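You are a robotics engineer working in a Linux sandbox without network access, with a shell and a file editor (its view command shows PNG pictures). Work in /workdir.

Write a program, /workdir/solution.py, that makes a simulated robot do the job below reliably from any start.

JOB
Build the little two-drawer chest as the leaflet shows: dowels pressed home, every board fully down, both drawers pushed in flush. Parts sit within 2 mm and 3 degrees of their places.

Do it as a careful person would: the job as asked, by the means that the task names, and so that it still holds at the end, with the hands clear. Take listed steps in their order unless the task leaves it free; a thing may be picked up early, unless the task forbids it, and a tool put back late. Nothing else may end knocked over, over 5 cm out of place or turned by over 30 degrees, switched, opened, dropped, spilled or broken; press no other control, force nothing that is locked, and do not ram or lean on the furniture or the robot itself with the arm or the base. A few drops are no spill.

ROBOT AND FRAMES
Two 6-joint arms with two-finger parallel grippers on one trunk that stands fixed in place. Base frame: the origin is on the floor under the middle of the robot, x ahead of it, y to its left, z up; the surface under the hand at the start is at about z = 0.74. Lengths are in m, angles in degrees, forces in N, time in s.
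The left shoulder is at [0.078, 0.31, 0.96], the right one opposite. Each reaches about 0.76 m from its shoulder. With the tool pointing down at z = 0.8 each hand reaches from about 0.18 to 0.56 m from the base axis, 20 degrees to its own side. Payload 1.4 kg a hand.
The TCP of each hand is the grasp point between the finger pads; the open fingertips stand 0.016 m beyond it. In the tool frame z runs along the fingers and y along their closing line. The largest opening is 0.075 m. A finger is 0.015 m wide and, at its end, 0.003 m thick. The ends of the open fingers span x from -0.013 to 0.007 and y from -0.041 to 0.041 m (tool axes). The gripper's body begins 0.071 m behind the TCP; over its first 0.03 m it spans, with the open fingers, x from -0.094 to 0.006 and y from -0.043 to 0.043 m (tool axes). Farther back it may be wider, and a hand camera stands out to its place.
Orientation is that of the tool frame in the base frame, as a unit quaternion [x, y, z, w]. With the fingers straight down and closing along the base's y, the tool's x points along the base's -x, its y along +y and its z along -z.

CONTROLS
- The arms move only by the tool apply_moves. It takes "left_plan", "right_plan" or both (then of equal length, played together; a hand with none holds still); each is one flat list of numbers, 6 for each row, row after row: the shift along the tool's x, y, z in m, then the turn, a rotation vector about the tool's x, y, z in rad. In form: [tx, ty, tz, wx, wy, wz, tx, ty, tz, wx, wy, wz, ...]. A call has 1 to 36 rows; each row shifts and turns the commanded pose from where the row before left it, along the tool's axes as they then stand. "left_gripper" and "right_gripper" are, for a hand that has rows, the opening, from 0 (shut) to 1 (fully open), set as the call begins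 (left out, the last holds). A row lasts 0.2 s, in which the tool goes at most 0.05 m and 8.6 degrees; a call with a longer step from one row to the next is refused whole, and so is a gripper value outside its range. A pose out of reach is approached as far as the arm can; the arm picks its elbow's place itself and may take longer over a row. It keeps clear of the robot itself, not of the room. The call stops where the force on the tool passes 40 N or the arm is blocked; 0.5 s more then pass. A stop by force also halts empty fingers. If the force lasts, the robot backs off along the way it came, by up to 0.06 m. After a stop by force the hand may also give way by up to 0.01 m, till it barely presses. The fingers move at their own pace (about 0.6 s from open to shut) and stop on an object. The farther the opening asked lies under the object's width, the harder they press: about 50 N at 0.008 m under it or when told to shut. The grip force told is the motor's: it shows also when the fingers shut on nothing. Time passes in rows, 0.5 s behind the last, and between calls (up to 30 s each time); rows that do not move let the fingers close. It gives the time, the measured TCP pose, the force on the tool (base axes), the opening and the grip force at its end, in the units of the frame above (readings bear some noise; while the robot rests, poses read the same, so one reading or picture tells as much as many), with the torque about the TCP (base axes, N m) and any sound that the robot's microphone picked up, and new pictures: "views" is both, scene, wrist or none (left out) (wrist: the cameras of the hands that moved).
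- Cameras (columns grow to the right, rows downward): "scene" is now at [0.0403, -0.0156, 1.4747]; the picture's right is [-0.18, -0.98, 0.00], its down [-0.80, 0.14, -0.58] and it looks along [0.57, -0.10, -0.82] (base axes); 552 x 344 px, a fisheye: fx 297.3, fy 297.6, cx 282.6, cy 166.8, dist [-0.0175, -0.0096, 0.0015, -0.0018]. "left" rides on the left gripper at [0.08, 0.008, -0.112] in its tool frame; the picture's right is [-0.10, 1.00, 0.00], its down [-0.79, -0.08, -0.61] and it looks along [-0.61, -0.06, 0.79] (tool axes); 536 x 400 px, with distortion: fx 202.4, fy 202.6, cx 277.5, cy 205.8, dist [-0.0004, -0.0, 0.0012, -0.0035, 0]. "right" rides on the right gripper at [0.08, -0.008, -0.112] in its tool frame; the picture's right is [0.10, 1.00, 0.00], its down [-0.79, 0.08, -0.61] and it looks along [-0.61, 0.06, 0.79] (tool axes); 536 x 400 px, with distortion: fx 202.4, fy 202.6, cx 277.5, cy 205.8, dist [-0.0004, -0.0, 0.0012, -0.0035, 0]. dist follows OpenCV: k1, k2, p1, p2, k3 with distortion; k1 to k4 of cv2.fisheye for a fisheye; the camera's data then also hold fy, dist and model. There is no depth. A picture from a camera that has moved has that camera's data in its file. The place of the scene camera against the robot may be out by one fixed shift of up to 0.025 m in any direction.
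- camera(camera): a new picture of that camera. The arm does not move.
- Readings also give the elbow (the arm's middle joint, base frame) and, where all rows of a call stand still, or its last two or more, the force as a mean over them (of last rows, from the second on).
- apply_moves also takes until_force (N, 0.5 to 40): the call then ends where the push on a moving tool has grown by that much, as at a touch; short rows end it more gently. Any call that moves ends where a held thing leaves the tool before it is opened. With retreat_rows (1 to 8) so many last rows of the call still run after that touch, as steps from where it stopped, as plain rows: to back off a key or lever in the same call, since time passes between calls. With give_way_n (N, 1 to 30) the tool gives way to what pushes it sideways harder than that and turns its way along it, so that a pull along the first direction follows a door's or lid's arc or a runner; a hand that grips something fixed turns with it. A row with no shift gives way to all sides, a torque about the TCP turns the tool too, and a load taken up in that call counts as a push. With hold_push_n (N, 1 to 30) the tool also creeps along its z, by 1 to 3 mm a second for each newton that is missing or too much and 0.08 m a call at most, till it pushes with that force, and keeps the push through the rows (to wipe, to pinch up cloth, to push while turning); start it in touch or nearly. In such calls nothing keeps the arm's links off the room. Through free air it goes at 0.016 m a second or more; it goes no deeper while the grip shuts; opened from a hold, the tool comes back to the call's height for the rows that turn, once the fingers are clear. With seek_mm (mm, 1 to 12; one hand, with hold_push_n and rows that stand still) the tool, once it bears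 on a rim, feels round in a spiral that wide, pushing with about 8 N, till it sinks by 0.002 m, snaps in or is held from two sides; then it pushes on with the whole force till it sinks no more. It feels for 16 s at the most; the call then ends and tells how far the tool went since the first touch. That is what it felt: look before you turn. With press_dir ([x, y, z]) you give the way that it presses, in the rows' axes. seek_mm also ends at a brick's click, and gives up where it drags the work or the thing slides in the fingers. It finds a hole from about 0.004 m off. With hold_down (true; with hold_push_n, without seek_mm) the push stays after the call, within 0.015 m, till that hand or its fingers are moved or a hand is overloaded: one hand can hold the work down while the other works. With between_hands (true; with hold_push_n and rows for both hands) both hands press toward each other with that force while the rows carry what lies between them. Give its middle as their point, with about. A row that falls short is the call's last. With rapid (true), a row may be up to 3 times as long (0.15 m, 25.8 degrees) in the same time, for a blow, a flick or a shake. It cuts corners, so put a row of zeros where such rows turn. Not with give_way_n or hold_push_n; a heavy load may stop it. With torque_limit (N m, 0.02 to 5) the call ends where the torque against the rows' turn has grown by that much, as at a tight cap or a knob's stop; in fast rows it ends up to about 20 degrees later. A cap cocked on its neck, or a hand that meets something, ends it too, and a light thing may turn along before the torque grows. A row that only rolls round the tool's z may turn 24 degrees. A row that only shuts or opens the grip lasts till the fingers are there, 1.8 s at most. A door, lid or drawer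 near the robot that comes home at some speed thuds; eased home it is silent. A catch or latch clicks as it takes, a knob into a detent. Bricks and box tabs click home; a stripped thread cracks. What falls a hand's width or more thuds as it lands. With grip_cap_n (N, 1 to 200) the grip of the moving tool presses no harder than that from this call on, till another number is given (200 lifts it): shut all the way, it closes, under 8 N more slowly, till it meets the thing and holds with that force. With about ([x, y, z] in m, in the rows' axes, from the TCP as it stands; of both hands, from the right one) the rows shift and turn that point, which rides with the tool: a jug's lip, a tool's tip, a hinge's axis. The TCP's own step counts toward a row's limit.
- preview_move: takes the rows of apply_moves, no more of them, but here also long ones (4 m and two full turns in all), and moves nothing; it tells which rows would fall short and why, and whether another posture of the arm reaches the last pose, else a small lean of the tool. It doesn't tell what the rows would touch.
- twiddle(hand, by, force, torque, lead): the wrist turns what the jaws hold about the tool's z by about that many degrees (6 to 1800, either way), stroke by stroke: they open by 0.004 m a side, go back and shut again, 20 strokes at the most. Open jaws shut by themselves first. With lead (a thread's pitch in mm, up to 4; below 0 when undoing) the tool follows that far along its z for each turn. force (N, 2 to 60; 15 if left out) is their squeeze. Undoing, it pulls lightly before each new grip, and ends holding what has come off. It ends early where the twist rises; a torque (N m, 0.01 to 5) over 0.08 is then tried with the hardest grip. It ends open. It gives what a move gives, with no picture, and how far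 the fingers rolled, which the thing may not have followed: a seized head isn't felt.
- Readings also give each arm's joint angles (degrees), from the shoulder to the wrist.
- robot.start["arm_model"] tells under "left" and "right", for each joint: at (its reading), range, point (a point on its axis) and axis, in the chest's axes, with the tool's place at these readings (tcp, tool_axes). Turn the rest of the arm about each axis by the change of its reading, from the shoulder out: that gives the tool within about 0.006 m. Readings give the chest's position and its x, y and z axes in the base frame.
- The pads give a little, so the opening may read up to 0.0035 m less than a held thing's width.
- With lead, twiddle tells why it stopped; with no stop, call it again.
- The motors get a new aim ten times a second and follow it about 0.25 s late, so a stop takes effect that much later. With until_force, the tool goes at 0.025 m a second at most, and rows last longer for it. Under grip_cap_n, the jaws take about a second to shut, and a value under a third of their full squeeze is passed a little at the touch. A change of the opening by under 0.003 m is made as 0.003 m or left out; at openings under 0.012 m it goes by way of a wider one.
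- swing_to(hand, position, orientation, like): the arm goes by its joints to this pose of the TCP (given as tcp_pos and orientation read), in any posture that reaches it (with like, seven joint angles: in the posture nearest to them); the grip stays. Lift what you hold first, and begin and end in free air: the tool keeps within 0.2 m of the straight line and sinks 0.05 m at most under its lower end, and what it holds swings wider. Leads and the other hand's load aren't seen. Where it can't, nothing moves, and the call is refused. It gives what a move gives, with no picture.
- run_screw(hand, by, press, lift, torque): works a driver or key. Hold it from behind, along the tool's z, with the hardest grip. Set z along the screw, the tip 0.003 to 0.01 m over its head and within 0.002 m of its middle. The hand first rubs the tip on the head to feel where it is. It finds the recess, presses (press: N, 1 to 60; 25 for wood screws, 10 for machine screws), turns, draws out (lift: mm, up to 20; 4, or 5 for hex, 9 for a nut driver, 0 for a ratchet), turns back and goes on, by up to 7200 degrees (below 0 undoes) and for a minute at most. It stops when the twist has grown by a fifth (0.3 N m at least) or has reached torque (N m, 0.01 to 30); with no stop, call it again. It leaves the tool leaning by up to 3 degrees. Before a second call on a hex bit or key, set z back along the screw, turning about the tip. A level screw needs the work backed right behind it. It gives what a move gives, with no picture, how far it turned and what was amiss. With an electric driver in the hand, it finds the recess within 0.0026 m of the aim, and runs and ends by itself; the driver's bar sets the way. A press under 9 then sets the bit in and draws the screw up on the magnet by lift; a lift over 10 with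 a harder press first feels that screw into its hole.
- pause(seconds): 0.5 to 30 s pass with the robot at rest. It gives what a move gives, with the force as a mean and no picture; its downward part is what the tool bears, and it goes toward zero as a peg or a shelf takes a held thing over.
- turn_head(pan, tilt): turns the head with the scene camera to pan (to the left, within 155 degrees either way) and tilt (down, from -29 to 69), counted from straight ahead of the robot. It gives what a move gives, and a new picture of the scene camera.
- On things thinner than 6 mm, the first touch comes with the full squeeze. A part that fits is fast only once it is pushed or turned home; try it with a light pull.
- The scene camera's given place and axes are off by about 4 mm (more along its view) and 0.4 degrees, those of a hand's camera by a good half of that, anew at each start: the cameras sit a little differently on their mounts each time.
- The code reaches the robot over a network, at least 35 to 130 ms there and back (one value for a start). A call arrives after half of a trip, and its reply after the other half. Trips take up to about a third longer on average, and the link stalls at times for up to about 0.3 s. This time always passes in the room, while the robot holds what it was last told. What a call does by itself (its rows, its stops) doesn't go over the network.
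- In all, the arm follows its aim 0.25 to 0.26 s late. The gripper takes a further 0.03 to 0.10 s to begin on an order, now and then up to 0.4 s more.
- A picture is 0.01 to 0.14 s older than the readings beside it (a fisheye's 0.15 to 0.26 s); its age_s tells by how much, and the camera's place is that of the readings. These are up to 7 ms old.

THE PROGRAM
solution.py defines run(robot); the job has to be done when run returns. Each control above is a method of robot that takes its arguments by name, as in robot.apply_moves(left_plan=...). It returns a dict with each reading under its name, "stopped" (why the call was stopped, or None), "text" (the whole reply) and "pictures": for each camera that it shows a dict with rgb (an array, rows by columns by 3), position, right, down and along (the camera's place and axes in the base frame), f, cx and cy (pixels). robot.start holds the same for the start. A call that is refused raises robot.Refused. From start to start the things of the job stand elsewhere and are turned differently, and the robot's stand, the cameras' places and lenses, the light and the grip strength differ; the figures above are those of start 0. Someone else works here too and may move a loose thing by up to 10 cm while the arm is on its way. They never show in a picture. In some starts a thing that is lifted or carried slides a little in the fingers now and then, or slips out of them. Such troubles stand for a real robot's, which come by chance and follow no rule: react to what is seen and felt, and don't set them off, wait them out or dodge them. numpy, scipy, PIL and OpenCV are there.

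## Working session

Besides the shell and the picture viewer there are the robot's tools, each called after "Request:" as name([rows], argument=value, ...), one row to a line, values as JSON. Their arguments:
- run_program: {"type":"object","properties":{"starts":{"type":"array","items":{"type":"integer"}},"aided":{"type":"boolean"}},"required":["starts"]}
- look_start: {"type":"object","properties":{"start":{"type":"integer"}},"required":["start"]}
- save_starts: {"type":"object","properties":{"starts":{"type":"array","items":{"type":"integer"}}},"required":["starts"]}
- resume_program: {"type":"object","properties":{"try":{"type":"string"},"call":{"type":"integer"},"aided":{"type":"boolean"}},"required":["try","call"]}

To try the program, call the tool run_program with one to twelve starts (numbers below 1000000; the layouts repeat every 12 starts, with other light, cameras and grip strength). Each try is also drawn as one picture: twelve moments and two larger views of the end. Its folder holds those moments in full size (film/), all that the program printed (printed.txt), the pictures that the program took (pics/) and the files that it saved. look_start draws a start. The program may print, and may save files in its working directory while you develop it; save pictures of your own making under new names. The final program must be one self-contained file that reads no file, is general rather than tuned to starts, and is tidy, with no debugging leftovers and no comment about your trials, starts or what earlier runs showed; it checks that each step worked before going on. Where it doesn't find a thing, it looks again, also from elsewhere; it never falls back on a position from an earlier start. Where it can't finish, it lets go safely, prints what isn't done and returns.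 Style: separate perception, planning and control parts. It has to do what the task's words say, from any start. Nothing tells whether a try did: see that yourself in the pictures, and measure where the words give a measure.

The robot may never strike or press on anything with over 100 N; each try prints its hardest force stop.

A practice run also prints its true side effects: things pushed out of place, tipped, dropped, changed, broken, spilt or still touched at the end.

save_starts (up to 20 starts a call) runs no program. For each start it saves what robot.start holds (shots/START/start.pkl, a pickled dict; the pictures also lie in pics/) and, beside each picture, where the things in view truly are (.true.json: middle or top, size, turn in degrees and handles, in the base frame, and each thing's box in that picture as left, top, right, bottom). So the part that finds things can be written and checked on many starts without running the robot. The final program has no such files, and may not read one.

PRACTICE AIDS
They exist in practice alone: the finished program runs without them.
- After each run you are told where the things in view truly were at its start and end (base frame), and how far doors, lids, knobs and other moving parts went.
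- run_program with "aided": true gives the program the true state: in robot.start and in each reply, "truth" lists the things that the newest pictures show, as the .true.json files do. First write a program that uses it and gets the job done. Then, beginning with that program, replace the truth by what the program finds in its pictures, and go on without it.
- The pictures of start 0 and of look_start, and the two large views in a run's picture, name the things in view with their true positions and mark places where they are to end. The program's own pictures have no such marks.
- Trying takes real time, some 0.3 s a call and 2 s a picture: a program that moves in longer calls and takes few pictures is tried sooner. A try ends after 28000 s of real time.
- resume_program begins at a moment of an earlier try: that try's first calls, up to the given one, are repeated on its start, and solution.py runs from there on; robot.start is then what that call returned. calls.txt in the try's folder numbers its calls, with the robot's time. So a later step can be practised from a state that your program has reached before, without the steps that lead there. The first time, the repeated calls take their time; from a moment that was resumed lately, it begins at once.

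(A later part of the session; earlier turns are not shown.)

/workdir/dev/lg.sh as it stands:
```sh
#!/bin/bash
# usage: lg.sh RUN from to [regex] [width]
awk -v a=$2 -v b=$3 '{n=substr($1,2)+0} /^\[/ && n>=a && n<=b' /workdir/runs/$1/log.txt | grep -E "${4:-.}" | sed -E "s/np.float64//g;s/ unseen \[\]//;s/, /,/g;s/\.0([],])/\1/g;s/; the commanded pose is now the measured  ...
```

Request:
run_program(starts=[186,187,188,189,190,191,192,193,194,195,196,197], aided=true)

```text
start 186: the program ran to its end; ended at 4604 s after 1751 calls; force stops 0; side effects: none; picture: runs/046_start186/film.png
truly, at the start (base frame, m): chest plinth middle [0.588, -0.048, 0.757], turned -92.0 degrees; chest side middle [0.512, 0.234, 0.791], turned -92.0 degrees; chest partition middle [0.503, 0.14, 0.791], turned -92.0 degrees; chest side middle [0.511, 0.187, 0.791], turned -92.0 degrees; hardboard back middle [0.514, 0.277, 0.786], turned -2.0 degrees; chest top middle [0.403, -0.041, 0.794], turned -92.0 degrees; trinket drawer middle [0.401, -0.335, 0.785], turned -156.0 degrees; trinket drawer middle [0.58, -0.328, 0.785], turned -92.0 degrees; fluted dowel middle [0.42, -0.194, 0.753], turned 112.0 degrees; fluted dowel middle [0.537, -0.196, 0.753], turned 50.0 degrees; fluted dowel middle [0.682, -0.267, 0.75], turned -33.0 degrees; purple t-shirt middle [0.529, 0.457, 0.773], its own corners (two of the hem, then the upper outer ends) [[0.551, 0.401, 0.741], [0.504, 0.451, 0.741], [0.54, 0.563, 0.744], [0.565, 0.485, 0.741]], the middle of its top edge [0.559, 0.47, 0.802], 18% lying open; blue work board middle [0.503, -0.045, 0.757], turned -92.0 degrees
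truly, at the end (base frame, m): chest plinth middle [0.494, -0.043, 0.757], turned -91.0 degrees; chest side middle [0.414, 0.235, 0.791], turned -92.0 degrees; chest partition middle [0.405, 0.141, 0.791], turned -92.0 degrees; chest side middle [0.413, 0.188, 0.791], turned -92.0 degrees; hardboard back middle [0.415, 0.278, 0.786], turned -2.0 degrees; chest top middle [0.307, -0.041, 0.794], turned -92.0 degrees; trinket drawer middle [0.308, -0.334, 0.785], turned -155.0 degrees; trinket drawer middle [0.458, -0.355, 0.785], turned -112.0 degrees; fluted dowel middle [0.451, -0.17, 0.77], turned 19.0 degrees; fluted dowel middle [0.523, -0.171, 0.77], turned 126.0 degrees; chest leaflet middle [0.851, -0.092, 0.873], turned -96.0 degrees; purple t-shirt middle [0.529, 0.457, 0.773], its own corners (two of the hem, then the upper outer ends) [[0.551, 0.401, 0.741], [0.504, 0.451, 0.741], [0.54, 0.563, 0.744], [0.565, 0.485, 0.741]], the middle of its top edge [0.559, 0.47, 0.802], 18% lying open; blue work board middle [0.407, -0.044, 0.757], turned -92.0 degrees; folded teal t-shirt middle [0.518, -0.578, 0.75], turned -91.0 degrees; folded teal t-shirt middle [0.51, -0.583, 0.771], turned -89.0 degrees
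Trying again: no loose dowel can be taken
Trying again: no loose dowel can be taken
Trying again: no loose dowel can be taken
Trying again: no loose dowel can be taken
Trying again: no loose dowel can be taken
Trying again: no loose dowel can be taken
Trying again: no loose dowel can be taken
Trying again: no loose dowel can be taken
Trying again: no loose dowel can be taken
Trying again: the left fingers have missed their hold
Trying again: no loose dowel can be taken
Trying again: no loose dowel can be taken
Trying again: no loose dowel can be taken
Trying again: no loose dowel can be taken
Trying again: no loose dowel can be taken
Trying again: no loose dowel can be taken
Trying again: no loose dowel can be taken
Trying again: no loose dowel can be taken
Trying again: no loose dowel can be taken
Trying again: no loose dowel can be taken
Trying again: no loose dowel can be taken
Trying again: the right fingers have missed their hold
Trying again: no loose dowel can be taken
Trying again: no loose dowel can be taken
FAILED set_dowels 
    return self.take_next()
           ~~~~~~~~~~~~~~^^
  File "solution.py", line 2716, in take_next
    raise Trouble('no loose dowel can be taken')
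<run_path>.Trouble: no loose dowel can be taken

calls 1751 t 4603.9 cpu 639

start 187: the program ran to its end; ended at 1977 s after 1014 calls; force stops 0; side effects: none; picture: runs/046_start187/film.png
truly, at the start (base frame, m): chest plinth middle [0.571, 0.168, 0.757], turned -89.0 degrees; chest side middle [0.482, 0.446, 0.791], turned -89.0 degrees; chest partition middle [0.477, 0.352, 0.791], turned -89.0 degrees; chest side middle [0.483, 0.399, 0.791], turned -89.0 degrees; hardboard back middle [0.482, 0.489, 0.786], turned 1.0 degrees; chest top middle [0.386, 0.166, 0.794], turned -89.0 degrees; trinket drawer middle [0.404, -0.114, 0.785], turned -89.0 degrees; trinket drawer middle [0.607, -0.119, 0.785], turned -146.0 degrees; fluted dowel middle [0.395, -0.045, 0.753], turned 62.0 degrees; fluted dowel middle [0.483, 0.054, 0.753], turned 76.0 degrees; fluted dowel middle [0.678, 0.117, 0.744], turned 14.0 degrees; fluted dowel middle [0.416, -0.034, 0.753], turned 76.0 degrees; folded teal t-shirt middle [0.51, -0.383, 0.771], turned -89.0 degrees; blue work board middle [0.486, 0.167, 0.757], turned -89.0 degrees; folded teal t-shirt middle [0.518, -0.378, 0.75], turned -91.0 degrees
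truly, at the end (base frame, m): chest plinth middle [0.572, 0.171, 0.757], turned -90.0 degrees; chest side middle [0.571, 0.299, 0.808], turned -89.0 degrees; chest partition middle [0.565, 0.171, 0.808], turned -89.0 degrees; chest side middle [0.573, 0.043, 0.808], turned -89.0 degrees; chest top middle [0.571, 0.171, 0.861], turned -90.0 degrees; trinket drawer middle [0.554, 0.235, 0.802], turned -89.0 degrees; trinket drawer middle [0.555, 0.107, 0.802], turned -89.0 degrees; folded teal t-shirt middle [0.51, -0.383, 0.771], turned -89.0 degrees; purple t-shirt middle [0.529, 0.658, 0.773], its own corners (two of the hem, then the upper outer ends) [[0.551, 0.601, 0.741], [0.504, 0.651, 0.741], [0.539, 0.763, 0.744], [0.565, 0.686, 0.741]], the middle of its top edge [0.559, 0.67, 0.802], 18% lying open; folded teal t-shirt middle [0.518, -0.378, 0.75], turned -91.0 degrees; blue work board middle [0.487, 0.17, 0.757], turned -90.0 degrees
Trying again: no loose dowel can be taken
set_dowels 664 1262; stand_uprights 785 1491; fit_back 830 1580; put_top_on 863 1649; slide_drawers_in 982 1914; put_board_back 1012 1969; <lambda> 1014 1977; calls 1014 t 1976.6 cpu 101

start 188: the program ran to its end; ended at 1909 s after 981 calls; force stops 0; side effects: none; picture: runs/046_start188/film.png
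truly, at the start (base frame, m): chest plinth middle [0.6, -0.012, 0.757], turned -91.0 degrees; chest side middle [0.521, 0.269, 0.791], turned -91.0 degrees; chest partition middle [0.512, 0.175, 0.791], turned -91.0 degrees; chest side middle [0.52, 0.222, 0.791], turned -91.0 degrees; hardboard back middle [0.522, 0.312, 0.786], turned -1.0 degrees; chest top middle [0.415, -0.008, 0.794], turned -91.0 degrees; trinket drawer middle [0.425, -0.288, 0.785], turned -91.0 degrees; trinket drawer middle [0.568, -0.29, 0.785], turned 178.0 degrees; fluted dowel middle [0.429, -0.216, 0.753], turned 95.0 degrees; fluted dowel middle [0.628, -0.167, 0.753], turned 60.0 degrees; fluted dowel middle [0.597, -0.163, 0.753], turned 101.0 degrees; fluted dowel middle [0.651, -0.228, 0.753], turned 146.0 degrees; purple t-shirt middle [0.529, 0.507, 0.773], its own corners (two of the hem, then the upper outer ends) [[0.551, 0.451, 0.741], [0.504, 0.501, 0.741], [0.54, 0.613, 0.744], [0.565, 0.535, 0.741]], the middle of its top edge [0.559, 0.52, 0.802], 18% lying open; blue work board middle [0.515, -0.01, 0.757], turned -91.0 degrees
truly, at the end (base frame, m): chest plinth middle [0.596, -0.013, 0.757], turned -92.0 degrees; chest side middle [0.6, 0.115, 0.808], turned -92.0 degrees; chest partition middle [0.59, -0.013, 0.808], turned -92.0 degrees; chest side middle [0.592, -0.14, 0.808], turned -92.0 degrees; chest top middle [0.596, -0.012, 0.861], turned -92.0 degrees; trinket drawer middle [0.579, 0.052, 0.802], turned -93.0 degrees; trinket drawer middle [0.577, -0.076, 0.802], turned -91.0 degrees; folded teal t-shirt middle [0.51, -0.533, 0.771], turned -89.0 degrees; purple t-shirt middle [0.529, 0.507, 0.773], its own corners (two of the hem, then the upper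 outer ends) [[0.551, 0.451, 0.741], [0.504, 0.501, 0.741], [0.54, 0.613, 0.744], [0.565, 0.535, 0.741]], the middle of its top edge [0.559, 0.52, 0.802], 18% lying open; folded teal t-shirt middle [0.518, -0.528, 0.75], turned -91.0 degrees
set_dowels 536 1008; stand_uprights 701 1307; fit_back 756 1428; put_top_on 814 1553; slide_drawers_in 946 1843; put_board_back 979 1902; <lambda> 981 1909; calls 981 t 1909.0 cpu 96

start 189: the program ran to its end; ended at 1937 s after 990 calls; force stops 0; side effects: none; picture: runs/046_start189/film.png
truly, at the start (base frame, m): chest plinth middle [0.585, 0.1, 0.757], turned -90.0 degrees; chest side middle [0.5, 0.379, 0.791], turned -90.0 degrees; chest partition middle [0.493, 0.285, 0.791], turned -90.0 degrees; chest side middle [0.5, 0.332, 0.791], turned -90.0 degrees; hardboard back middle [0.5, 0.422, 0.786], turned 0.0 degrees; chest top middle [0.4, 0.1, 0.794], turned -90.0 degrees; trinket drawer middle [0.415, -0.18, 0.785], turned -90.0 degrees; trinket drawer middle [0.582, -0.2, 0.785], turned 78.0 degrees; fluted dowel middle [0.492, -0.018, 0.753], turned -57.0 degrees; fluted dowel middle [0.442, -0.048, 0.753], turned -50.0 degrees; fluted dowel middle [0.478, -0.049, 0.753], turned 87.0 degrees; fluted dowel middle [0.522, -0.103, 0.753], turned 95.0 degrees; blue work board middle [0.5, 0.1, 0.757], turned -90.0 degrees; folded teal t-shirt middle [0.51, -0.433, 0.771], turned -89.0 degrees; folded teal t-shirt middle [0.518, -0.428, 0.75], turned -91.0 degrees
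truly, at the end (base frame, m): chest plinth middle [0.583, 0.099, 0.757], turned -90.0 degrees; chest side middle [0.584, 0.227, 0.808], turned -90.0 degrees; chest partition middle [0.576, 0.099, 0.808], turned -90.0 degrees; chest side middle [0.582, -0.028, 0.808], turned -90.0 degrees; chest top middle [0.582, 0.099, 0.861], turned -90.0 degrees; trinket drawer middle [0.566, 0.163, 0.802], turned -91.0 degrees; trinket drawer middle [0.564, 0.036, 0.802], turned -91.0 degrees; folded teal t-shirt middle [0.51, -0.433, 0.771], turned -89.0 degrees; purple t-shirt middle [0.529, 0.608, 0.773], its own corners (two of the hem, then the upper outer ends) [[0.551, 0.551, 0.741], [0.504, 0.601, 0.741], [0.539, 0.713, 0.744], [0.565, 0.636, 0.741]], the middle of its top edge [0.559, 0.62, 0.802], 18% lying open; folded teal t-shirt middle [0.518, -0.428, 0.75], turned -91.0 degrees
set_dowels 572 1096; stand_uprights 712 1350; fit_back 751 1433; put_top_on 792 1514; SPOIL; slide_drawers_in 989 1932; put_board_back 989 1932; <lambda> 990 1937; calls 990 t 1937.2 cpu 112

start 190: the program ran to its end; ended at 1909 s after 991 calls; force stops 1, the hardest at 40 N; side effects: none; picture: runs/046_start190/film.png
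truly, at the start (base frame, m): chest plinth middle [0.585, -0.05, 0.757], turned -90.0 degrees; chest side middle [0.5, 0.229, 0.791], turned -90.0 degrees; chest partition middle [0.493, 0.135, 0.791], turned -90.0 degrees; chest side middle [0.5, 0.182, 0.791], turned -90.0 degrees; hardboard back middle [0.5, 0.272, 0.786], turned 0.0 degrees; chest top middle [0.4, -0.05, 0.794], turned -90.0 degrees; trinket drawer middle [0.397, -0.354, 0.785], turned -157.0 degrees; trinket drawer middle [0.687, -0.346, 0.785], turned -104.0 degrees; fluted dowel middle [0.416, -0.201, 0.753], turned -71.0 degrees; fluted dowel middle [0.44, -0.228, 0.767], turned -90.0 degrees; fluted dowel middle [0.498, -0.277, 0.753], turned -57.0 degrees; fluted dowel middle [0.557, -0.292, 0.753], turned -79.0 degrees; fluted dowel middle [0.707, -0.133, 0.744], turned -21.0 degrees; purple t-shirt middle [0.529, 0.457, 0.773], its own corners (two of the hem, then the upper outer ends) [[0.551, 0.401, 0.741], [0.504, 0.451, 0.741], [0.54, 0.563, 0.744], [0.565, 0.485, 0.741]], the middle of its top edge [0.559, 0.47, 0.802], 18% lying open; blue work board middle [0.5, -0.05, 0.757], turned -90.0 degrees
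truly, at the end (base frame, m): chest plinth middle [0.579, -0.054, 0.757], turned -91.0 degrees; chest side middle [0.581, 0.074, 0.808], turned -91.0 degrees; chest partition middle [0.572, -0.054, 0.808], turned -91.0 degrees; chest side middle [0.576, -0.182, 0.808], turned -91.0 degrees; chest top middle [0.578, -0.054, 0.861], turned -91.0 degrees; trinket drawer middle [0.561, 0.011, 0.802], turned -92.0 degrees; trinket drawer middle [0.56, -0.118, 0.802], turned -90.0 degrees; folded teal t-shirt middle [0.51, -0.583, 0.771], turned -89.0 degrees; purple t-shirt middle [0.529, 0.457, 0.773], its own corners (two of the hem, then the upper outer ends) [[0.551, 0.401, 0.741], [0.504, 0.451, 0.741], [0.54, 0.563, 0.744], [0.565, 0.485, 0.741]], the middle of its top edge [0.559, 0.47, 0.802], 18% lying open; folded teal t-shirt middle [0.518, -0.578, 0.75], turned -91.0 degrees
Trying again: stopped in row 3 (left hand): the force on the tool passed its limit at 40 N (the readings are from after the stop)
Trying again: no loose dowel can be taken
set_dowels 548 1044; Trying again: the right side is not fully down
stand_uprights 741 1398; fit_back 804 1527; put_top_on 839 1593; slide_drawers_in 957 1843; put_board_back 989 1902; <lambda> 991 1909; calls 991 t 1909.3 cpu 93

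start 191: the program ran to its end; ended at 1930 s after 980 calls; force stops 0; side effects: none; picture: runs/046_start191/film.png
truly, at the start (base frame, m): chest plinth middle [0.635, -0.05, 0.757], turned -90.0 degrees; chest side middle [0.55, 0.229, 0.791], turned -90.0 degrees; chest partition middle [0.543, 0.135, 0.791], turned -90.0 degrees; chest side middle [0.55, 0.182, 0.791], turned -90.0 degrees; hardboard back middle [0.55, 0.272, 0.786], turned 0.0 degrees; chest top middle [0.45, -0.05, 0.794], turned -90.0 degrees; trinket drawer middle [0.424, -0.352, 0.785], turned -138.0 degrees; trinket drawer middle [0.642, -0.362, 0.785], turned -101.0 degrees; fluted dowel middle [0.552, -0.256, 0.753], turned 55.0 degrees; fluted dowel middle [0.703, -0.229, 0.753], turned -54.0 degrees; fluted dowel middle [0.45, -0.205, 0.753], turned 82.0 degrees; fluted dowel middle [0.743, -0.127, 0.744], turned 2.0 degrees; fluted dowel middle [0.556, -0.204, 0.753], turned 70.0 degrees; blue work board middle [0.55, -0.05, 0.757], turned -90.0 degrees
truly, at the end (base frame, m): chest plinth middle [0.632, -0.052, 0.757], turned -91.0 degrees; chest side middle [0.633, 0.076, 0.808], turned -90.0 degrees; chest partition middle [0.625, -0.052, 0.808], turned -90.0 degrees; chest side middle [0.63, -0.18, 0.808], turned -90.0 degrees; chest top middle [0.631, -0.052, 0.861], turned -91.0 degrees; trinket drawer middle [0.619, 0.011, 0.802], turned -91.0 degrees; trinket drawer middle [0.613, -0.116, 0.802], turned -90.0 degrees; folded teal t-shirt middle [0.56, -0.583, 0.771], turned -89.0 degrees; purple t-shirt middle [0.579, 0.457, 0.773], its own corners (two of the hem, then the upper outer ends) [[0.601, 0.401, 0.741], [0.554, 0.451, 0.741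], [0.59, 0.563, 0.744], [0.615, 0.485, 0.741]], the middle of its top edge [0.609, 0.47, 0.802], 18% lying open; folded teal t-shirt middle [0.568, -0.578, 0.75], turned -91.0 degrees
Trying again: the right fingers have missed their hold
set_dowels 575 1135; stand_uprights 712 1389; fit_back 771 1518; put_top_on 812 1597; SPOIL; slide_drawers_in 942 1859; put_board_back 978 1922; <lambda> 980 1930; calls 980 t 1929.8 cpu 96

start 192: the program ran to its end; ended at 1524 s after 828 calls; force stops 0; side effects: dc top is still touched; picture: runs/046_start192/film.png
truly, at the start (base frame, m): chest plinth middle [0.62, 0.015, 0.757], turned -90.0 degrees; chest side middle [0.535, 0.294, 0.791], turned -90.0 degrees; chest partition middle [0.528, 0.2, 0.791], turned -90.0 degrees; chest side middle [0.535, 0.247, 0.791], turned -90.0 degrees; hardboard back middle [0.535, 0.337, 0.786], turned 0.0 degrees; chest top middle [0.435, 0.015, 0.794], turned -90.0 degrees; trinket drawer middle [0.451, -0.265, 0.785], turned -90.0 degrees; trinket drawer middle [0.623, -0.265, 0.785], turned -90.0 degrees; fluted dowel middle [0.51, -0.143, 0.753], turned 88.0 degrees; fluted dowel middle [0.46, -0.189, 0.753], turned 73.0 degrees; fluted dowel middle [0.709, -0.187, 0.753], turned 15.0 degrees; fluted dowel middle [0.67, -0.186, 0.753], turned -4.0 degrees; fluted dowel middle [0.737, -0.126, 0.744], turned 5.0 degrees; fluted dowel middle [0.534, -0.136, 0.753], turned 57.0 degrees; blue work board middle [0.535, 0.015, 0.757], turned -90.0 degrees; folded teal t-shirt middle [0.56, -0.483, 0.771], turned -89.0 degrees
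truly, at the end (base frame, m): chest plinth middle [0.444, 0.017, 0.757], turned -89.0 degrees; chest side middle [0.442, 0.145, 0.808], turned -88.0 degrees; chest partition middle [0.438, 0.017, 0.808], turned -89.0 degrees; chest side middle [0.447, -0.11, 0.808], turned -89.0 degrees; chest top middle [0.445, 0.018, 0.867], turned -89.0 degrees; trinket drawer middle [0.283, -0.309, 0.785], turned -89.0 degrees; trinket drawer middle [0.452, -0.262, 0.785], turned -89.0 degrees; blue work board middle [0.359, 0.016, 0.757], turned -89.0 degrees; folded teal t-shirt middle [0.56, -0.483, 0.771], turned -89.0 degrees; folded teal t-shirt middle [0.568, -0.478, 0.75], turned -91.0 degrees; chest leaflet middle [0.865, -0.006, 0.873], turned -91.0 degrees
set_dowels 584 1097; stand_uprights 702 1311; fit_back 747 1409; Trying again: the left hand does not reach
Trying again: the left hand does not reach
Trying again: the left hand does not reach
Trying again: the left hand does not reach
Trying again: the left hand does not reach
Trying again: the left hand does not reach
FAILED put_top_on File "solution.py", line 3531, in g
    r=f(self,*a,**k)
  File "solution.py", line 2072, in move
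    raise Trouble(f'the {hand} hand does not reach')
<run_path>.Trouble: the left hand does not reach

calls 828 t 1523.8 cpu 83

start 193: the program ran to its end; ended at 2072 s after 1046 calls; force stops 0; side effects: none; picture: runs/046_start193/film.png
truly, at the start (base frame, m): chest plinth middle [0.585, 0.1, 0.757], turned -90.0 degrees; chest side middle [0.5, 0.379, 0.791], turned -90.0 degrees; chest partition middle [0.494, 0.285, 0.791], turned -90.0 degrees; chest side middle [0.5, 0.332, 0.791], turned -90.0 degrees; hardboard back middle [0.5, 0.422, 0.786], turned 0.0 degrees; chest top middle [0.4, 0.1, 0.794], turned -90.0 degrees; trinket drawer middle [0.415, -0.18, 0.785], turned -90.0 degrees; trinket drawer middle [0.56, -0.184, 0.785], turned 174.0 degrees; fluted dowel middle [0.445, -0.107, 0.753], turned 38.0 degrees; fluted dowel middle [0.377, -0.053, 0.753], turned 71.0 degrees; fluted dowel middle [0.698, 0.02, 0.744], turned 135.0 degrees; fluted dowel middle [0.385, -0.107, 0.753], turned -83.0 degrees; blue work board middle [0.5, 0.1, 0.757], turned -90.0 degrees; folded teal t-shirt middle [0.51, -0.433, 0.771], turned -89.0 degrees; folded teal t-shirt middle [0.518, -0.428, 0.75], turned -91.0 degrees
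truly, at the end (base frame, m): chest plinth middle [0.586, 0.099, 0.757], turned -90.0 degrees; chest side middle [0.587, 0.227, 0.808], turned -91.0 degrees; chest partition middle [0.579, 0.099, 0.808], turned -90.0 degrees; chest side middle [0.585, -0.029, 0.808], turned -90.0 degrees; chest top middle [0.585, 0.099, 0.861], turned -90.0 degrees; trinket drawer middle [0.569, 0.163, 0.802], turned -91.0 degrees; trinket drawer middle [0.567, 0.035, 0.802], turned -91.0 degrees; folded teal t-shirt middle [0.51, -0.433, 0.771], turned -89.0 degrees; purple t-shirt middle [0.529, 0.607, 0.773], its own corners (two of the hem, then the upper outer ends) [[0.551, 0.551, 0.741], [0.504, 0.601, 0.741], [0.54, 0.713, 0.744], [0.565, 0.635, 0.741]], the middle of its top edge [0.559, 0.62, 0.802], 18% lying open; folded teal t-shirt middle [0.518, -0.428, 0.75], turned -91.0 degrees
set_dowels 612 1196; stand_uprights 738 1430; Trying again: the back has not found the first groove
fit_back 795 1546; put_top_on 828 1617; SPOIL; slide_drawers_in 1045 2066; put_board_back 1045 2066; <lambda> 1046 2072; calls 1046 t 2071.6 cpu 120

start 194: the program ran to its end; ended at 2804 s after 1339 calls; force stops 0; side effects: none; picture: runs/046_start194/film.png
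truly, at the start (base frame, m): chest plinth middle [0.585, 0.2, 0.757], turned -90.0 degrees; chest side middle [0.5, 0.479, 0.791], turned -90.0 degrees; chest partition middle [0.493, 0.385, 0.791], turned -90.0 degrees; chest side middle [0.5, 0.432, 0.791], turned -90.0 degrees; hardboard back middle [0.5, 0.522, 0.786], turned 0.0 degrees; chest top middle [0.4, 0.2, 0.794], turned -90.0 degrees; trinket drawer middle [0.394, -0.1, 0.785], turned -7.0 degrees; trinket drawer middle [0.587, -0.08, 0.785], turned -90.0 degrees; fluted dowel middle [0.48, 0.022, 0.767], turned -76.0 degrees; fluted dowel middle [0.437, -0.002, 0.753], turned 68.0 degrees; fluted dowel middle [0.58, 0.053, 0.753], turned 52.0 degrees; blue work board middle [0.5, 0.2, 0.757], turned -90.0 degrees; folded teal t-shirt middle [0.51, -0.333, 0.771], turned -89.0 degrees; folded teal t-shirt middle [0.518, -0.328, 0.75], turned -91.0 degrees
truly, at the end (base frame, m): chest plinth middle [0.584, 0.201, 0.757], turned -89.0 degrees; chest side middle [0.582, 0.329, 0.808], turned -89.0 degrees; chest partition middle [0.578, 0.201, 0.808], turned -89.0 degrees; chest side middle [0.586, 0.073, 0.808], turned -89.0 degrees; chest top middle [0.584, 0.201, 0.861], turned -89.0 degrees; trinket drawer middle [0.565, 0.265, 0.802], turned -89.0 degrees; trinket drawer middle [0.568, 0.137, 0.802], turned -89.0 degrees; purple t-shirt middle [0.529, 0.707, 0.773], its own corners (two of the hem, then the upper outer ends) [[0.551, 0.651, 0.741], [0.504, 0.701, 0.741], [0.54, 0.813, 0.744], [0.565, 0.735, 0.741]], the middle of its top edge [0.559, 0.72, 0.802], 18% lying open; folded teal t-shirt middle [0.51, -0.333, 0.771], turned -89.0 degrees; folded teal t-shirt middle [0.518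, -0.328, 0.75], turned -91.0 degrees; blue work board middle [0.497, 0.198, 0.757], turned -90.0 degrees
set_dowels 765 1632; stand_uprights 880 1858; Trying again: the back has not found its grooves
Trying again: the back has not found its grooves
Trying again: the back has not found the first groove
Trying again: the back is not fully down
fit_back 1061 2236; put_top_on 1098 2310; SPOIL; slide_drawers_in 1338 2799; put_board_back 1338 2799; <lambda> 1339 2804; calls 1339 t 2803.6 cpu 145

start 195: the program ran to its end; ended at 1777 s after 922 calls; force stops 0; side effects: none; picture: runs/046_start195/film.png
truly, at the start (base frame, m): chest plinth middle [0.6, 0.04, 0.757], turned -90.0 degrees; chest side middle [0.516, 0.32, 0.791], turned -90.0 degrees; chest partition middle [0.509, 0.226, 0.791], turned -90.0 degrees; chest side middle [0.516, 0.273, 0.791], turned -90.0 degrees; hardboard back middle [0.516, 0.363, 0.786], turned 0.0 degrees; chest top middle [0.415, 0.041, 0.794], turned -90.0 degrees; trinket drawer middle [0.447, -0.275, 0.785], turned -92.0 degrees; trinket drawer middle [0.601, -0.24, 0.785], turned -90.0 degrees; fluted dowel middle [0.508, -0.168, 0.753], turned -148.0 degrees; fluted dowel middle [0.691, -0.105, 0.753], turned 167.0 degrees; fluted dowel middle [0.648, -0.139, 0.753], turned 43.0 degrees; fluted dowel middle [0.457, -0.179, 0.753], turned -43.0 degrees; fluted dowel middle [0.396, -0.113, 0.753], turned 98.0 degrees; blue work board middle [0.515, 0.041, 0.757], turned -90.0 degrees
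truly, at the end (base frame, m): chest plinth middle [0.598, 0.04, 0.757], turned -91.0 degrees; chest side middle [0.6, 0.168, 0.808], turned -91.0 degrees; chest partition middle [0.591, 0.04, 0.808], turned -91.0 degrees; chest side middle [0.596, -0.088, 0.808], turned -91.0 degrees; chest top middle [0.597, 0.04, 0.861], turned -91.0 degrees; trinket drawer middle [0.579, -0.024, 0.802], turned -91.0 degrees; trinket drawer middle [0.582, 0.104, 0.802], turned -92.0 degrees; folded teal t-shirt middle [0.51, -0.483, 0.771], turned -89.0 degrees; purple t-shirt middle [0.529, 0.557, 0.773], its own corners (two of the hem, then the upper outer ends) [[0.551, 0.501, 0.741], [0.504, 0.551, 0.741], [0.54, 0.663, 0.744], [0.565, 0.585, 0.741]], the middle of its top edge [0.559, 0.57, 0.802], 18% lying open; folded teal t-shirt middle [0.518, -0.478, 0.75], turned -91.0 degrees
Trying again: stopped in row 1 (right hand): the held thing left the tool
set_dowels 520 989; stand_uprights 674 1264; Trying again: the back has not found its grooves
fit_back 743 1400; put_top_on 773 1460; slide_drawers_in 888 1709; put_board_back 920 1770; <lambda> 922 1777; calls 922 t 1777.3 cpu 90

start 196: the program ran to its end; ended at 1910 s after 782 calls; force stops 0; side effects: none; picture: runs/046_start196/film.png
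truly, at the start (base frame, m): chest plinth middle [0.584, 0.198, 0.757], turned -89.0 degrees; chest side middle [0.493, 0.475, 0.791], turned -89.0 degrees; chest partition middle [0.488, 0.381, 0.791], turned -89.0 degrees; chest side middle [0.494, 0.428, 0.791], turned -89.0 degrees; hardboard back middle [0.492, 0.518, 0.786], turned 1.0 degrees; chest top middle [0.399, 0.193, 0.794], turned -89.0 degrees; trinket drawer middle [0.377, -0.116, 0.785], turned -76.0 degrees; trinket drawer middle [0.542, -0.086, 0.785], turned 17.0 degrees; fluted dowel middle [0.437, -0.013, 0.753], turned 87.0 degrees; fluted dowel middle [0.398, -0.015, 0.753], turned -171.0 degrees; fluted dowel middle [0.474, 0.041, 0.753], turned 84.0 degrees; fluted dowel middle [0.702, 0.056, 0.744], turned -166.0 degrees; blue work board middle [0.499, 0.196, 0.757], turned -89.0 degrees; folded teal t-shirt middle [0.51, -0.333, 0.771], turned -89.0 degrees; folded teal t-shirt middle [0.518, -0.328, 0.75], turned -91.0 degrees
truly, at the end (base frame, m): chest plinth middle [0.496, 0.197, 0.757], turned -89.0 degrees; chest side middle [0.404, 0.474, 0.791], turned -89.0 degrees; chest partition middle [0.4, 0.379, 0.791], turned -89.0 degrees; chest side middle [0.405, 0.427, 0.791], turned -89.0 degrees; hardboard back middle [0.404, 0.516, 0.786], turned 1.0 degrees; chest top middle [0.296, 0.211, 0.794], turned -86.0 degrees; trinket drawer middle [0.288, -0.118, 0.785], turned -76.0 degrees; trinket drawer middle [0.46, -0.109, 0.785], turned 17.0 degrees; fluted dowel middle [0.403, 0.125, 0.753], turned 21.0 degrees; fluted dowel middle [0.702, 0.056, 0.744], turned -166.0 degrees; fluted dowel middle [0.627, -0.051, 0.744], turned -96.0 degrees; purple t-shirt middle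 [0.529, 0.707, 0.773], its own corners (two of the hem, then the upper outer ends) [[0.551, 0.651, 0.741], [0.504, 0.701, 0.741], [0.54, 0.813, 0.744], [0.565, 0.735, 0.741]], the middle of its top edge [0.559, 0.72, 0.802], 18% lying open; folded teal t-shirt middle [0.51, -0.333, 0.771], turned -89.0 degrees; folded teal t-shirt middle [0.518, -0.328, 0.75], turned -91.0 degrees; blue work board middle [0.41, 0.195, 0.757], turned -89.0 degrees
Trying again: right hand out of reach, approached as far as the arm can
Trying again: the left fingers have missed their hold
Trying again: the left fingers have missed their hold
Trying again: the left fingers have missed their hold
Trying again: the left fingers have missed their hold
Trying again: the left fingers have missed their hold
Trying again: the left fingers have missed their hold
Trying again: the left fingers have missed their hold
Trying again: no loose dowel can be taken
Trying again: no loose dowel can be taken
Trying again: no loose dowel can be taken
Trying again: no loose dowel can be taken
Trying again: no loose dowel can be taken
Trying again: no loose dowel can be taken
Trying again: no loose dowel can be taken
Trying again: no loose dowel can be taken
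Trying again: no loose dowel can be taken
Trying again: the work board is not in sight
Trying again: no loose dowel can be taken
Trying again: no loose dowel can be taken
Trying again: the partition is nowhere to be seen
Trying again: the partition is nowhere to be seen
Trying again: the partition is nowhere to be seen
Trying again: the partition is nowhere to be seen
Trying again: the work board is not in sight
Trying again: the partition is nowhere to be seen
Trying again: the work board is not in sight
Trying again: the work board is not in sight
Trying again: the work board is not in sight
Trying again: the work board is not in sight
FAILED set_dowels tures = [self.scene()[0]]
                ~~~~~~~~~~^^
  File "solution.py", line 2242, in scene
    raise Trouble('the work board is not in sight')
<run_path>.Trouble: the work board is not in sight

calls 782 t 1909.8 cpu 191

start 197: the program ran to its end; ended at 1852 s after 944 calls; force stops 0; side effects: none; picture: runs/046_start197/film.png
truly, at the start (base frame, m): chest plinth middle [0.597, 0.155, 0.757], turned -91.0 degrees; chest side middle [0.518, 0.436, 0.791], turned -91.0 degrees; chest partition middle [0.51, 0.342, 0.791], turned -91.0 degrees; chest side middle [0.517, 0.389, 0.791], turned -91.0 degrees; hardboard back middle [0.519, 0.479, 0.786], turned -1.0 degrees; chest top middle [0.412, 0.159, 0.794], turned -91.0 degrees; trinket drawer middle [0.421, -0.121, 0.785], turned -91.0 degrees; trinket drawer middle [0.613, -0.173, 0.785], turned -96.0 degrees; fluted dowel middle [0.408, -0.019, 0.767], turned -91.0 degrees; fluted dowel middle [0.487, -0.048, 0.753], turned 76.0 degrees; fluted dowel middle [0.585, -0.045, 0.753], turned 76.0 degrees; fluted dowel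 middle [0.497, 0.025, 0.753], turned 10.0 degrees; blue work board middle [0.512, 0.157, 0.757], turned -91.0 degrees; folded teal t-shirt middle [0.51, -0.383, 0.771], turned -89.0 degrees; folded teal t-shirt middle [0.518, -0.378, 0.75], turned -91.0 degrees
truly, at the end (base frame, m): chest plinth middle [0.59, 0.155, 0.757], turned -91.0 degrees; chest side middle [0.592, 0.283, 0.808], turned -91.0 degrees; chest partition middle [0.583, 0.155, 0.808], turned -91.0 degrees; chest side middle [0.586, 0.028, 0.808], turned -92.0 degrees; chest top middle [0.589, 0.155, 0.861], turned -91.0 degrees; trinket drawer middle [0.573, 0.219, 0.802], turned -91.0 degrees; trinket drawer middle [0.573, 0.092, 0.802], turned -92.0 degrees; folded teal t-shirt middle [0.51, -0.383, 0.771], turned -89.0 degrees; purple t-shirt middle [0.529, 0.657, 0.773], its own corners (two of the hem, then the upper outer ends) [[0.551, 0.601, 0.741], [0.504, 0.651, 0.741], [0.54, 0.763, 0.744], [0.565, 0.685, 0.741]], the middle of its top edge [0.559, 0.67, 0.802], 18% lying open; folded teal t-shirt middle [0.518, -0.378, 0.75], turned -91.0 degrees
set_dowels 553 1081; stand_uprights 684 1324; fit_back 728 1414; put_top_on 776 1499; SPOIL; slide_drawers_in 910 1786; put_board_back 942 1844; <lambda> 944 1852; calls 944 t 1852.2 cpu 86
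```

```bash
cd /workdir; python3 dev/ends.py 046 2>&1 | cut -c1-200; for s in 189 191 193 194 197; do echo "--- $s"; grep -E "== (spoil|push |pull|join drawer)|TROUBLE" runs/046_start$s/log.txt | tail -12 | sed 's/np.float64//g' | cut -c1-230; done
```

```text
046_start187 dowel z [21, 21, 21, 21, 21, 21] est [[-1.3, 0.6], [-0.7, 0.2]] true 10 [0.9 0.1 0.5 0. ] troubles 1
046_start188 dowel z [21, 21, 21, 21, 21, 21] est [[0.3, 0.1], [-0.9, -1.0]] true 13 [ 0.7 -0.5 -0.7 -0. ] troubles 0
046_start189 dowel z [21, 21, 21, 21, 21, 21] est [[0.9, 0.4], [-0.5, -0.2]] true 1 [-0.1  0.4  0.9 -0.1] troubles 0
046_start190 dowel z [21, 21, 21, 21, 21, 21] est [[-1.5, 0.3], [-0.2, -0.6]] true 10 [ 1.  -0.4 -1.   0.6] troubles 3
046_start191 dowel z [21, 21, 21, 21, 21, 21] est [[-0.1, 0.2], [-0.4, 0.2]] true 12 [ 0.4 -0.8  4.8 -0.9] troubles 1
046_start193 dowel z [21, 21, 21, 21, 21, 21] est [[0.0, -0.4], [-1.1, -0.1]] true 1 [-0.1 -0.4  0.9  0.1] troubles 1
046_start194 dowel z [21, 21, 21, 21, 21, 21] est [[-0.8, -0.2], [-0.9, 1.0]] true 1 [1.2 0.  0.2 0.5] troubles 4
046_start195 dowel z [21, 21, 21, 21, 21, 21] est [[0.0, 0.1], [-0.7, -0.2]] true 11 [ 0.6 -0.2  0.9  0.3] troubles 2
046_start197 dowel z [21, 21, 21, 21, 21, 21] est [[0.1, -0.9], [-0.7, 0.1]] true 10 [ 3.9 -0.2  0.6 -0.2] troubles 0
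--- 189
[829 1588s] == push [29.6, 28.9] ([-96.7, -63.4, 16.9], [-0.0, -0.1, -0.4]) ([38.0, -64.0, 53.0], 0.0, 0) ([85.0, 0.0, 8.0], 0.0, 0)
[829 1588s] == spoil
[891 1719s] == push [30.0, 31.1] ([-99.4, 62.4, 16.9], [0.2, 1.7, 0.6]) ([38.0, 62.0, 53.0], 1.0, 0) ([85.0, 0.0, 8.0], 0.0, 0)
[907 1753s] == push [1.6, 0.4] ([-68.5, 65.7, 17.4], [-0.2, 0.1, -0.7]) ([67.0, 64.0, 53.0], -2.0, 0) ([86.0, 0.0, 8.0], 0.0, 0)
[918 1784s] == join drawer ([-66.6, 61.7, 17.1], [0.1, 0.1, 0.4]) ([69.0, 63.0, 53.0], -1.0, 0) ([86.4, -0.0, 0.6], [0.1, -0.3, 0.2]) ([86.0, 0.0, 8.0], 0.0, 0)
[954 1854s] == pull ([-64.5, -63.4, 17.3], [0.3, -0.2, 1.8]) ([71.0, -65.0, 53.0], 0.0, 0) ([85.0, -1.0, 8.0], 0.0, 0)
[969 1885s] == push [6.8, 8.6] ([-75.0, -63.0, 17.7], [0.2, -0.3, 0.9]) ([60.0, -64.0, 53.0], 0.0, 0) ([85.0, -1.0, 8.0], 0.0, 0)
[981 1911s] == push [2.3, 2.7] ([-69.9, -63.7, 17.3], [0.1, -0.1, 0.2]) ([66.0, -64.0, 53.0], -1.0, 0) ([85.0, -1.0, 8.0], 0.0, 0)
[989 1932s] == join drawer ([-68.0, -62.6, 17.1], [-0.0, 0.1, -0.2]) ([67.0, -64.0, 53.0], -1.0, 0) ([86.3, 0.3, 0.8], [0.1, -0.5, 0.1]) ([86.0, -1.0, 8.0], 0.0, 0)
--- 191
[487 961s] TROUBLE the right fingers have missed their hold
[849 1666s] == push [29.3, 28.7] ([-97.7, -62.5, 16.8], [-0.1, 1.5, -0.3]) ([39.0, -64.0, 53.0], -1.0, 0) ([85.0, -1.0, 8.0], 0.0, 0)
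[863 1696s] == push [-0.1, 2.0] ([-68.4, -64.0, 17.2], [-0.1, 0.0, 1.1]) ([66.0, -65.0, 53.0], 1.0, 0) ([85.0, -1.0, 8.0], 0.0, 0)
[875 1724s] == join drawer ([-67.6, -64.5, 16.9], [-0.0, -0.0, 0.2]) ([68.0, -65.0, 53.0], 0.0, 0) ([84.3, 0.9, 0.4], [-0.1, -0.1, 0.2]) ([85.0, -1.0, 8.0], 0.0, 0)
[928 1825s] == push [33.8, 34.5] ([-101.6, 63.3, 17.2], [0.1, 0.0, 0.4]) ([34.0, 64.0, 53.0], 0.0, 0) ([85.0, -1.0, 8.0], 0.0, 0)
[928 1825s] == spoil
[942 1859s] == join drawer ([-67.9, 63.1, 17.4], [-0.0, -0.2, 0.2]) ([72.0, 62.0, 53.0], 0.0, 0) ([85.4, 0.6, 0.6], [0.0, -0.1, 0.2]) ([85.0, -1.0, 8.0], 0.0, 0)
--- 193
[759 1472s] TROUBLE the back has not found the first groove
[866 1692s] == push [32.2, 31.3] ([-99.3, -63.7, 17.1], [-0.0, 0.1, -0.4]) ([36.0, -65.0, 53.0], 0.0, 0) ([85.0, 0.0, 8.0], 0.0, 0)
[866 1692s] == spoil
[942 1851s] == push [34.5, 34.6] ([-102.1, 63.3, 17.1], [-0.0, 0.0, 0.0]) ([32.0, 63.0, 53.0], 1.0, 0) ([86.0, 0.0, 8.0], 0.0, 0)
[954 1875s] == push [2.3, 0.6] ([-68.9, 65.3, 17.1], [-0.0, -0.1, -0.9]) ([66.0, 65.0, 53.0], -1.0, 0) ([86.0, 0.0, 8.0], 0.0, 0)
[963 1894s] == join drawer ([-67.5, 63.3, 16.5], [0.1, 0.1, -0.4]) ([68.0, 64.0, 53.0], 0.0, 0) ([85.5, 1.1, 0.6], [0.0, -0.2, -0.2]) ([86.0, 0.0, 8.0], 0.0, 0)
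[999 1965s] == push [0.8, 1.3] ([-68.5, -63.0, 17.5], [-0.0, -0.1, 0.3]) ([70.0, -65.0, 53.0], 0.0, 0) ([85.0, -1.0, 8.0], 0.0, 0)
[1012 1992s] == pull ([-63.8, -67.0, 16.7], [-0.0, -0.0, 0.1]) ([70.0, -65.0, 53.0], 0.0, 0) ([85.0, -1.0, 8.0], 0.0, 0)
[1026 2023s] == push [5.9, 7.5] ([-74.3, -66.3, 16.3], [-0.4, 0.2, 0.8]) ([60.0, -65.0, 53.0], 0.0, 0) ([86.0, -1.0, 8.0], 0.0, 0)
[1037 2049s] == push [2.6, 0.7] ([-68.9, -63.4, 17.5], [-0.2, -0.3, -0.9]) ([66.0, -65.0, 53.0], -1.0, 0) ([86.0, -1.0, 8.0], 0.0, 0)
[1045 2066s] == join drawer ([-68.6, -65.2, 17.3], [0.1, -0.1, -0.1]) ([67.0, -65.0, 53.0], -1.0, 0) ([85.3, -0.4, 0.7], [0.1, -0.3, 0.2]) ([86.0, -1.0, 8.0], 0.0, 0)
--- 194
[940 1974s] TROUBLE the back has not found its grooves
[965 2021s] TROUBLE the back has not found the first groove
[1012 2134s] TROUBLE the back is not fully down
[1140 2397s] == push [21.0, 20.4] ([-88.2, -63.6, 16.9], [0.1, 0.0, -0.3]) ([50.0, -63.0, 53.0], 1.0, 0) ([87.0, 3.0, 8.0], 1.0, 0)
[1140 2397s] == spoil
[1224 2566s] == push [17.3, 16.4] ([-84.4, 63.4, 17.0], [0.1, 0.0, -0.5]) ([51.0, 65.0, 53.0], 1.0, 0) ([87.0, 3.0, 8.0], 1.0, 0)
[1241 2604s] == push [0.2, 2.3] ([-68.3, 62.6, 16.8], [-0.0, -0.5, 1.1]) ([67.0, 66.0, 53.0], 2.0, 0) ([87.0, 3.0, 8.0], 1.0, 0)
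[1257 2640s] == join drawer ([-68.3, 64.4, 17.4], [-0.0, -0.1, -0.2]) ([69.0, 66.0, 53.0], 1.0, 0) ([87.7, 3.4, 0.6], [0.1, 0.0, 1.4]) ([87.0, 3.0, 8.0], 1.0, 0)
[1297 2716s] == pull ([-64.9, -62.1, 17.5], [0.9, -0.7, 2.9]) ([74.0, -61.0, 53.0], 2.0, 0) ([87.0, 3.0, 8.0], 1.0, 0)
[1310 2739s] == push [4.6, 10.5] ([-74.5, -64.3, 17.1], [0.8, -0.7, 3.0]) ([63.0, -61.0, 53.0], 1.0, 0) ([87.0, 3.0, 8.0], 1.0, 0)
[1326 2771s] == push [2.4, 2.2] ([-69.8, -64.8, 17.6], [0.1, -0.1, -0.1]) ([69.0, -61.0, 53.0], 0.0, 0) ([87.0, 3.0, 8.0], 1.0, 0)
[1338 2799s] == join drawer ([-68.4, -65.0, 17.6], [0.1, 0.1, 1.0]) ([71.0, -61.0, 53.0], 1.0, 0) ([87.4, 3.1, 0.8], [0.0, -0.3, 0.9]) ([87.0, 3.0, 8.0], 1.0, 0)
--- 197
[811 1572s] == push [31.5, 32.1] ([-100.0, -63.9, 16.0], [-0.0, 0.9, 0.3]) ([35.1, -65.4, 53.0], -1.0, 0) ([85.0, -1.5, 8.0], 0.0, 0)
[811 1572s] == spoil
[824 1601s] == join drawer ([-67.4, -66.1, 17.6], [-0.1, 0.0, -0.9]) ([70.1, -64.8, 53.0], -1.0, 0) ([84.4, 0.2, 0.3], [0.0, -0.1, -0.1]) ([85.0, -1.5, 8.0], 0.0, 0)
[886 1727s] == push [26.3, 24.6] ([-93.0, 65.2, 16.8], [-0.0, -0.0, -0.9]) ([41.9, 63.7, 53.0], -1.0, 0) ([85.0, -1.5, 8.0], 0.0, 0)
[901 1764s] == push [-0.7, 2.7] ([-68.5, 62.1, 16.8], [0.0, -0.0, 1.7]) ([66.9, 62.2, 53.0], 1.0, 0) ([85.0, -1.5, 8.0], 0.0, 0)
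[910 1786s] == join drawer ([-68.2, 62.8, 17.4], [0.0, 0.1, 0.1]) ([67.9, 62.2, 53.0], 0.0, 0) ([84.7, 1.2, 0.7], [0.0, -0.0, 0.4]) ([85.0, -1.5, 8.0], 0.0, 0)
```

```bash
cd /workdir; dev/lg.sh 046_start192 747 830 . 230 | head -70
```

```text
747 look r [(180,187)]
747 == misfit back -0.3 ([57.6,-0,16.7],[0.9,-0.9,-89.9]) ([143,-0.5,54],0,0) chest ([85.8,-0,0],[-0.1,-0.2,0.1]) ([86,-0.5,8],0,0)
747 == join back ([57.6,-0,16.7],[0.9,-0.9,-89.9]) ([143,-0.5,54],0,0) ([85.8,-0,0],[-0.1,-0.2,0.1]) ([86,-0.5,8],0,0)
747 checkpoint fit_back
747 == take top ([-130.8,9.3,24.9],[-0,0.1,0.1]) ([-129.9,9.3,45],0,0) left -1.1 [61.5,7.5,34.1] [ 0.   -0.47 -0.88]
750 look l [(173,176)]
751 settle l [0,0.6,-1.4]
752 look l [(156,162)]
754 settle l [-0.3,-0.3,-0.2]
755 look l [(141,143)]
756 fingers l 0.0 11.8 tip [-68.8,8.3,44.5]
760 look l [(176,186)] ('held',(37,35),[7.3,-60.8,35.9],[-0.34,-0.01,-0.94])
761 DESYNC ('left',) [ 0.   2.8 -7.3  3.9  0.4  0. ]
762 look l [(68,77)] ('held',(35,33),[8.2,-60.7,35.3],[-0.34,-0.01,-0.94])
762 vantage r top 1.2 [-58.2,-238,227.3]
764 look l [(71,78),(146,149)] ('held',(80,76),[9.3,-60.7,34.8],[-0.34,-0.01,-0.94])
772 settle l [-3.1,1.7,-2.6]
773 look l [(79,85),(132,133)] ('held',(86,82),[8.6,-60.7,34.9],[-0.34,-0.01,-0.94])
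780 settle l [-2.3,1.6,2]
781 look l [(72,77),(134,138)] ('held',(89,82),[8.2,-60.7,34.9],[-0.33,-0.01,-0.94])
788 settle l [-1.4,1,0.7]
789 look l [(63,68),(136,140)] ('held',(86,82),[8,-60.7,35],[-0.33,-0.01,-0.95])
789 hover top ([0.3,-0.5,106.7],[-0.5,-0.3,0.1]) ([85,-0.5,127],0,1) q [-32,62,28,76,14,54]
790 lower top 4.7 stays 0.2 ([0.6,0.2,96.8],[-0.2,-0.1,0.1]) [7,-4,-3]
791 lower top 1.2 stays 8.6 ([3.6,-2.7,101.6],[-0.5,-0.9,0.6]) [4,-1,0]
794 look l [(67,74),(135,136)] ('held',(92,88),[7.2,-60.9,35.1],[-0.33,-0.01,-0.94])
801 settle l [1.2,-0,-0.6]
802 look l [(62,69),(132,132)] ('held',(85,83),[7.5,-60.8,34.8],[-0.33,-0.01,-0.94])
809 settle l [2.4,-0.1,2.7]
810 look l [(71,74),(134,134)] ('held',(92,89),[7.7,-60.8,34.9],[-0.32,-0.01,-0.95])
813 settle l [0,-0.4,1.1]
814 look l [(78,82),(131,134)] ('held',(89,85),[7.7,-60.8,35],[-0.33,-0.01,-0.95])
814 hover top ([-1,0.8,104.5],[0.5,0.2,0.2]) ([84,-0.5,124],0,0) q [-32,66,22,80,13,53]
815 lower top 4.7 stays 3.6 ([-4.7,1.8,100.2],[0.4,0.6,0.2]) [5,-3,2]
815 TROUBLE the left hand does not reach
815 == recover 
818 TROUBLE the left hand does not reach
818 == recover 
820 TROUBLE the left hand does not reach
820 == recover 
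822 TROUBLE the left hand does not reach
822 == recover 
824 TROUBLE the left hand does not reach
824 == recover 
826 TROUBLE the left hand does not reach
826 == recover 
828 TROUBLE the left hand does not reach
828 Traceback (most recent call last):
```

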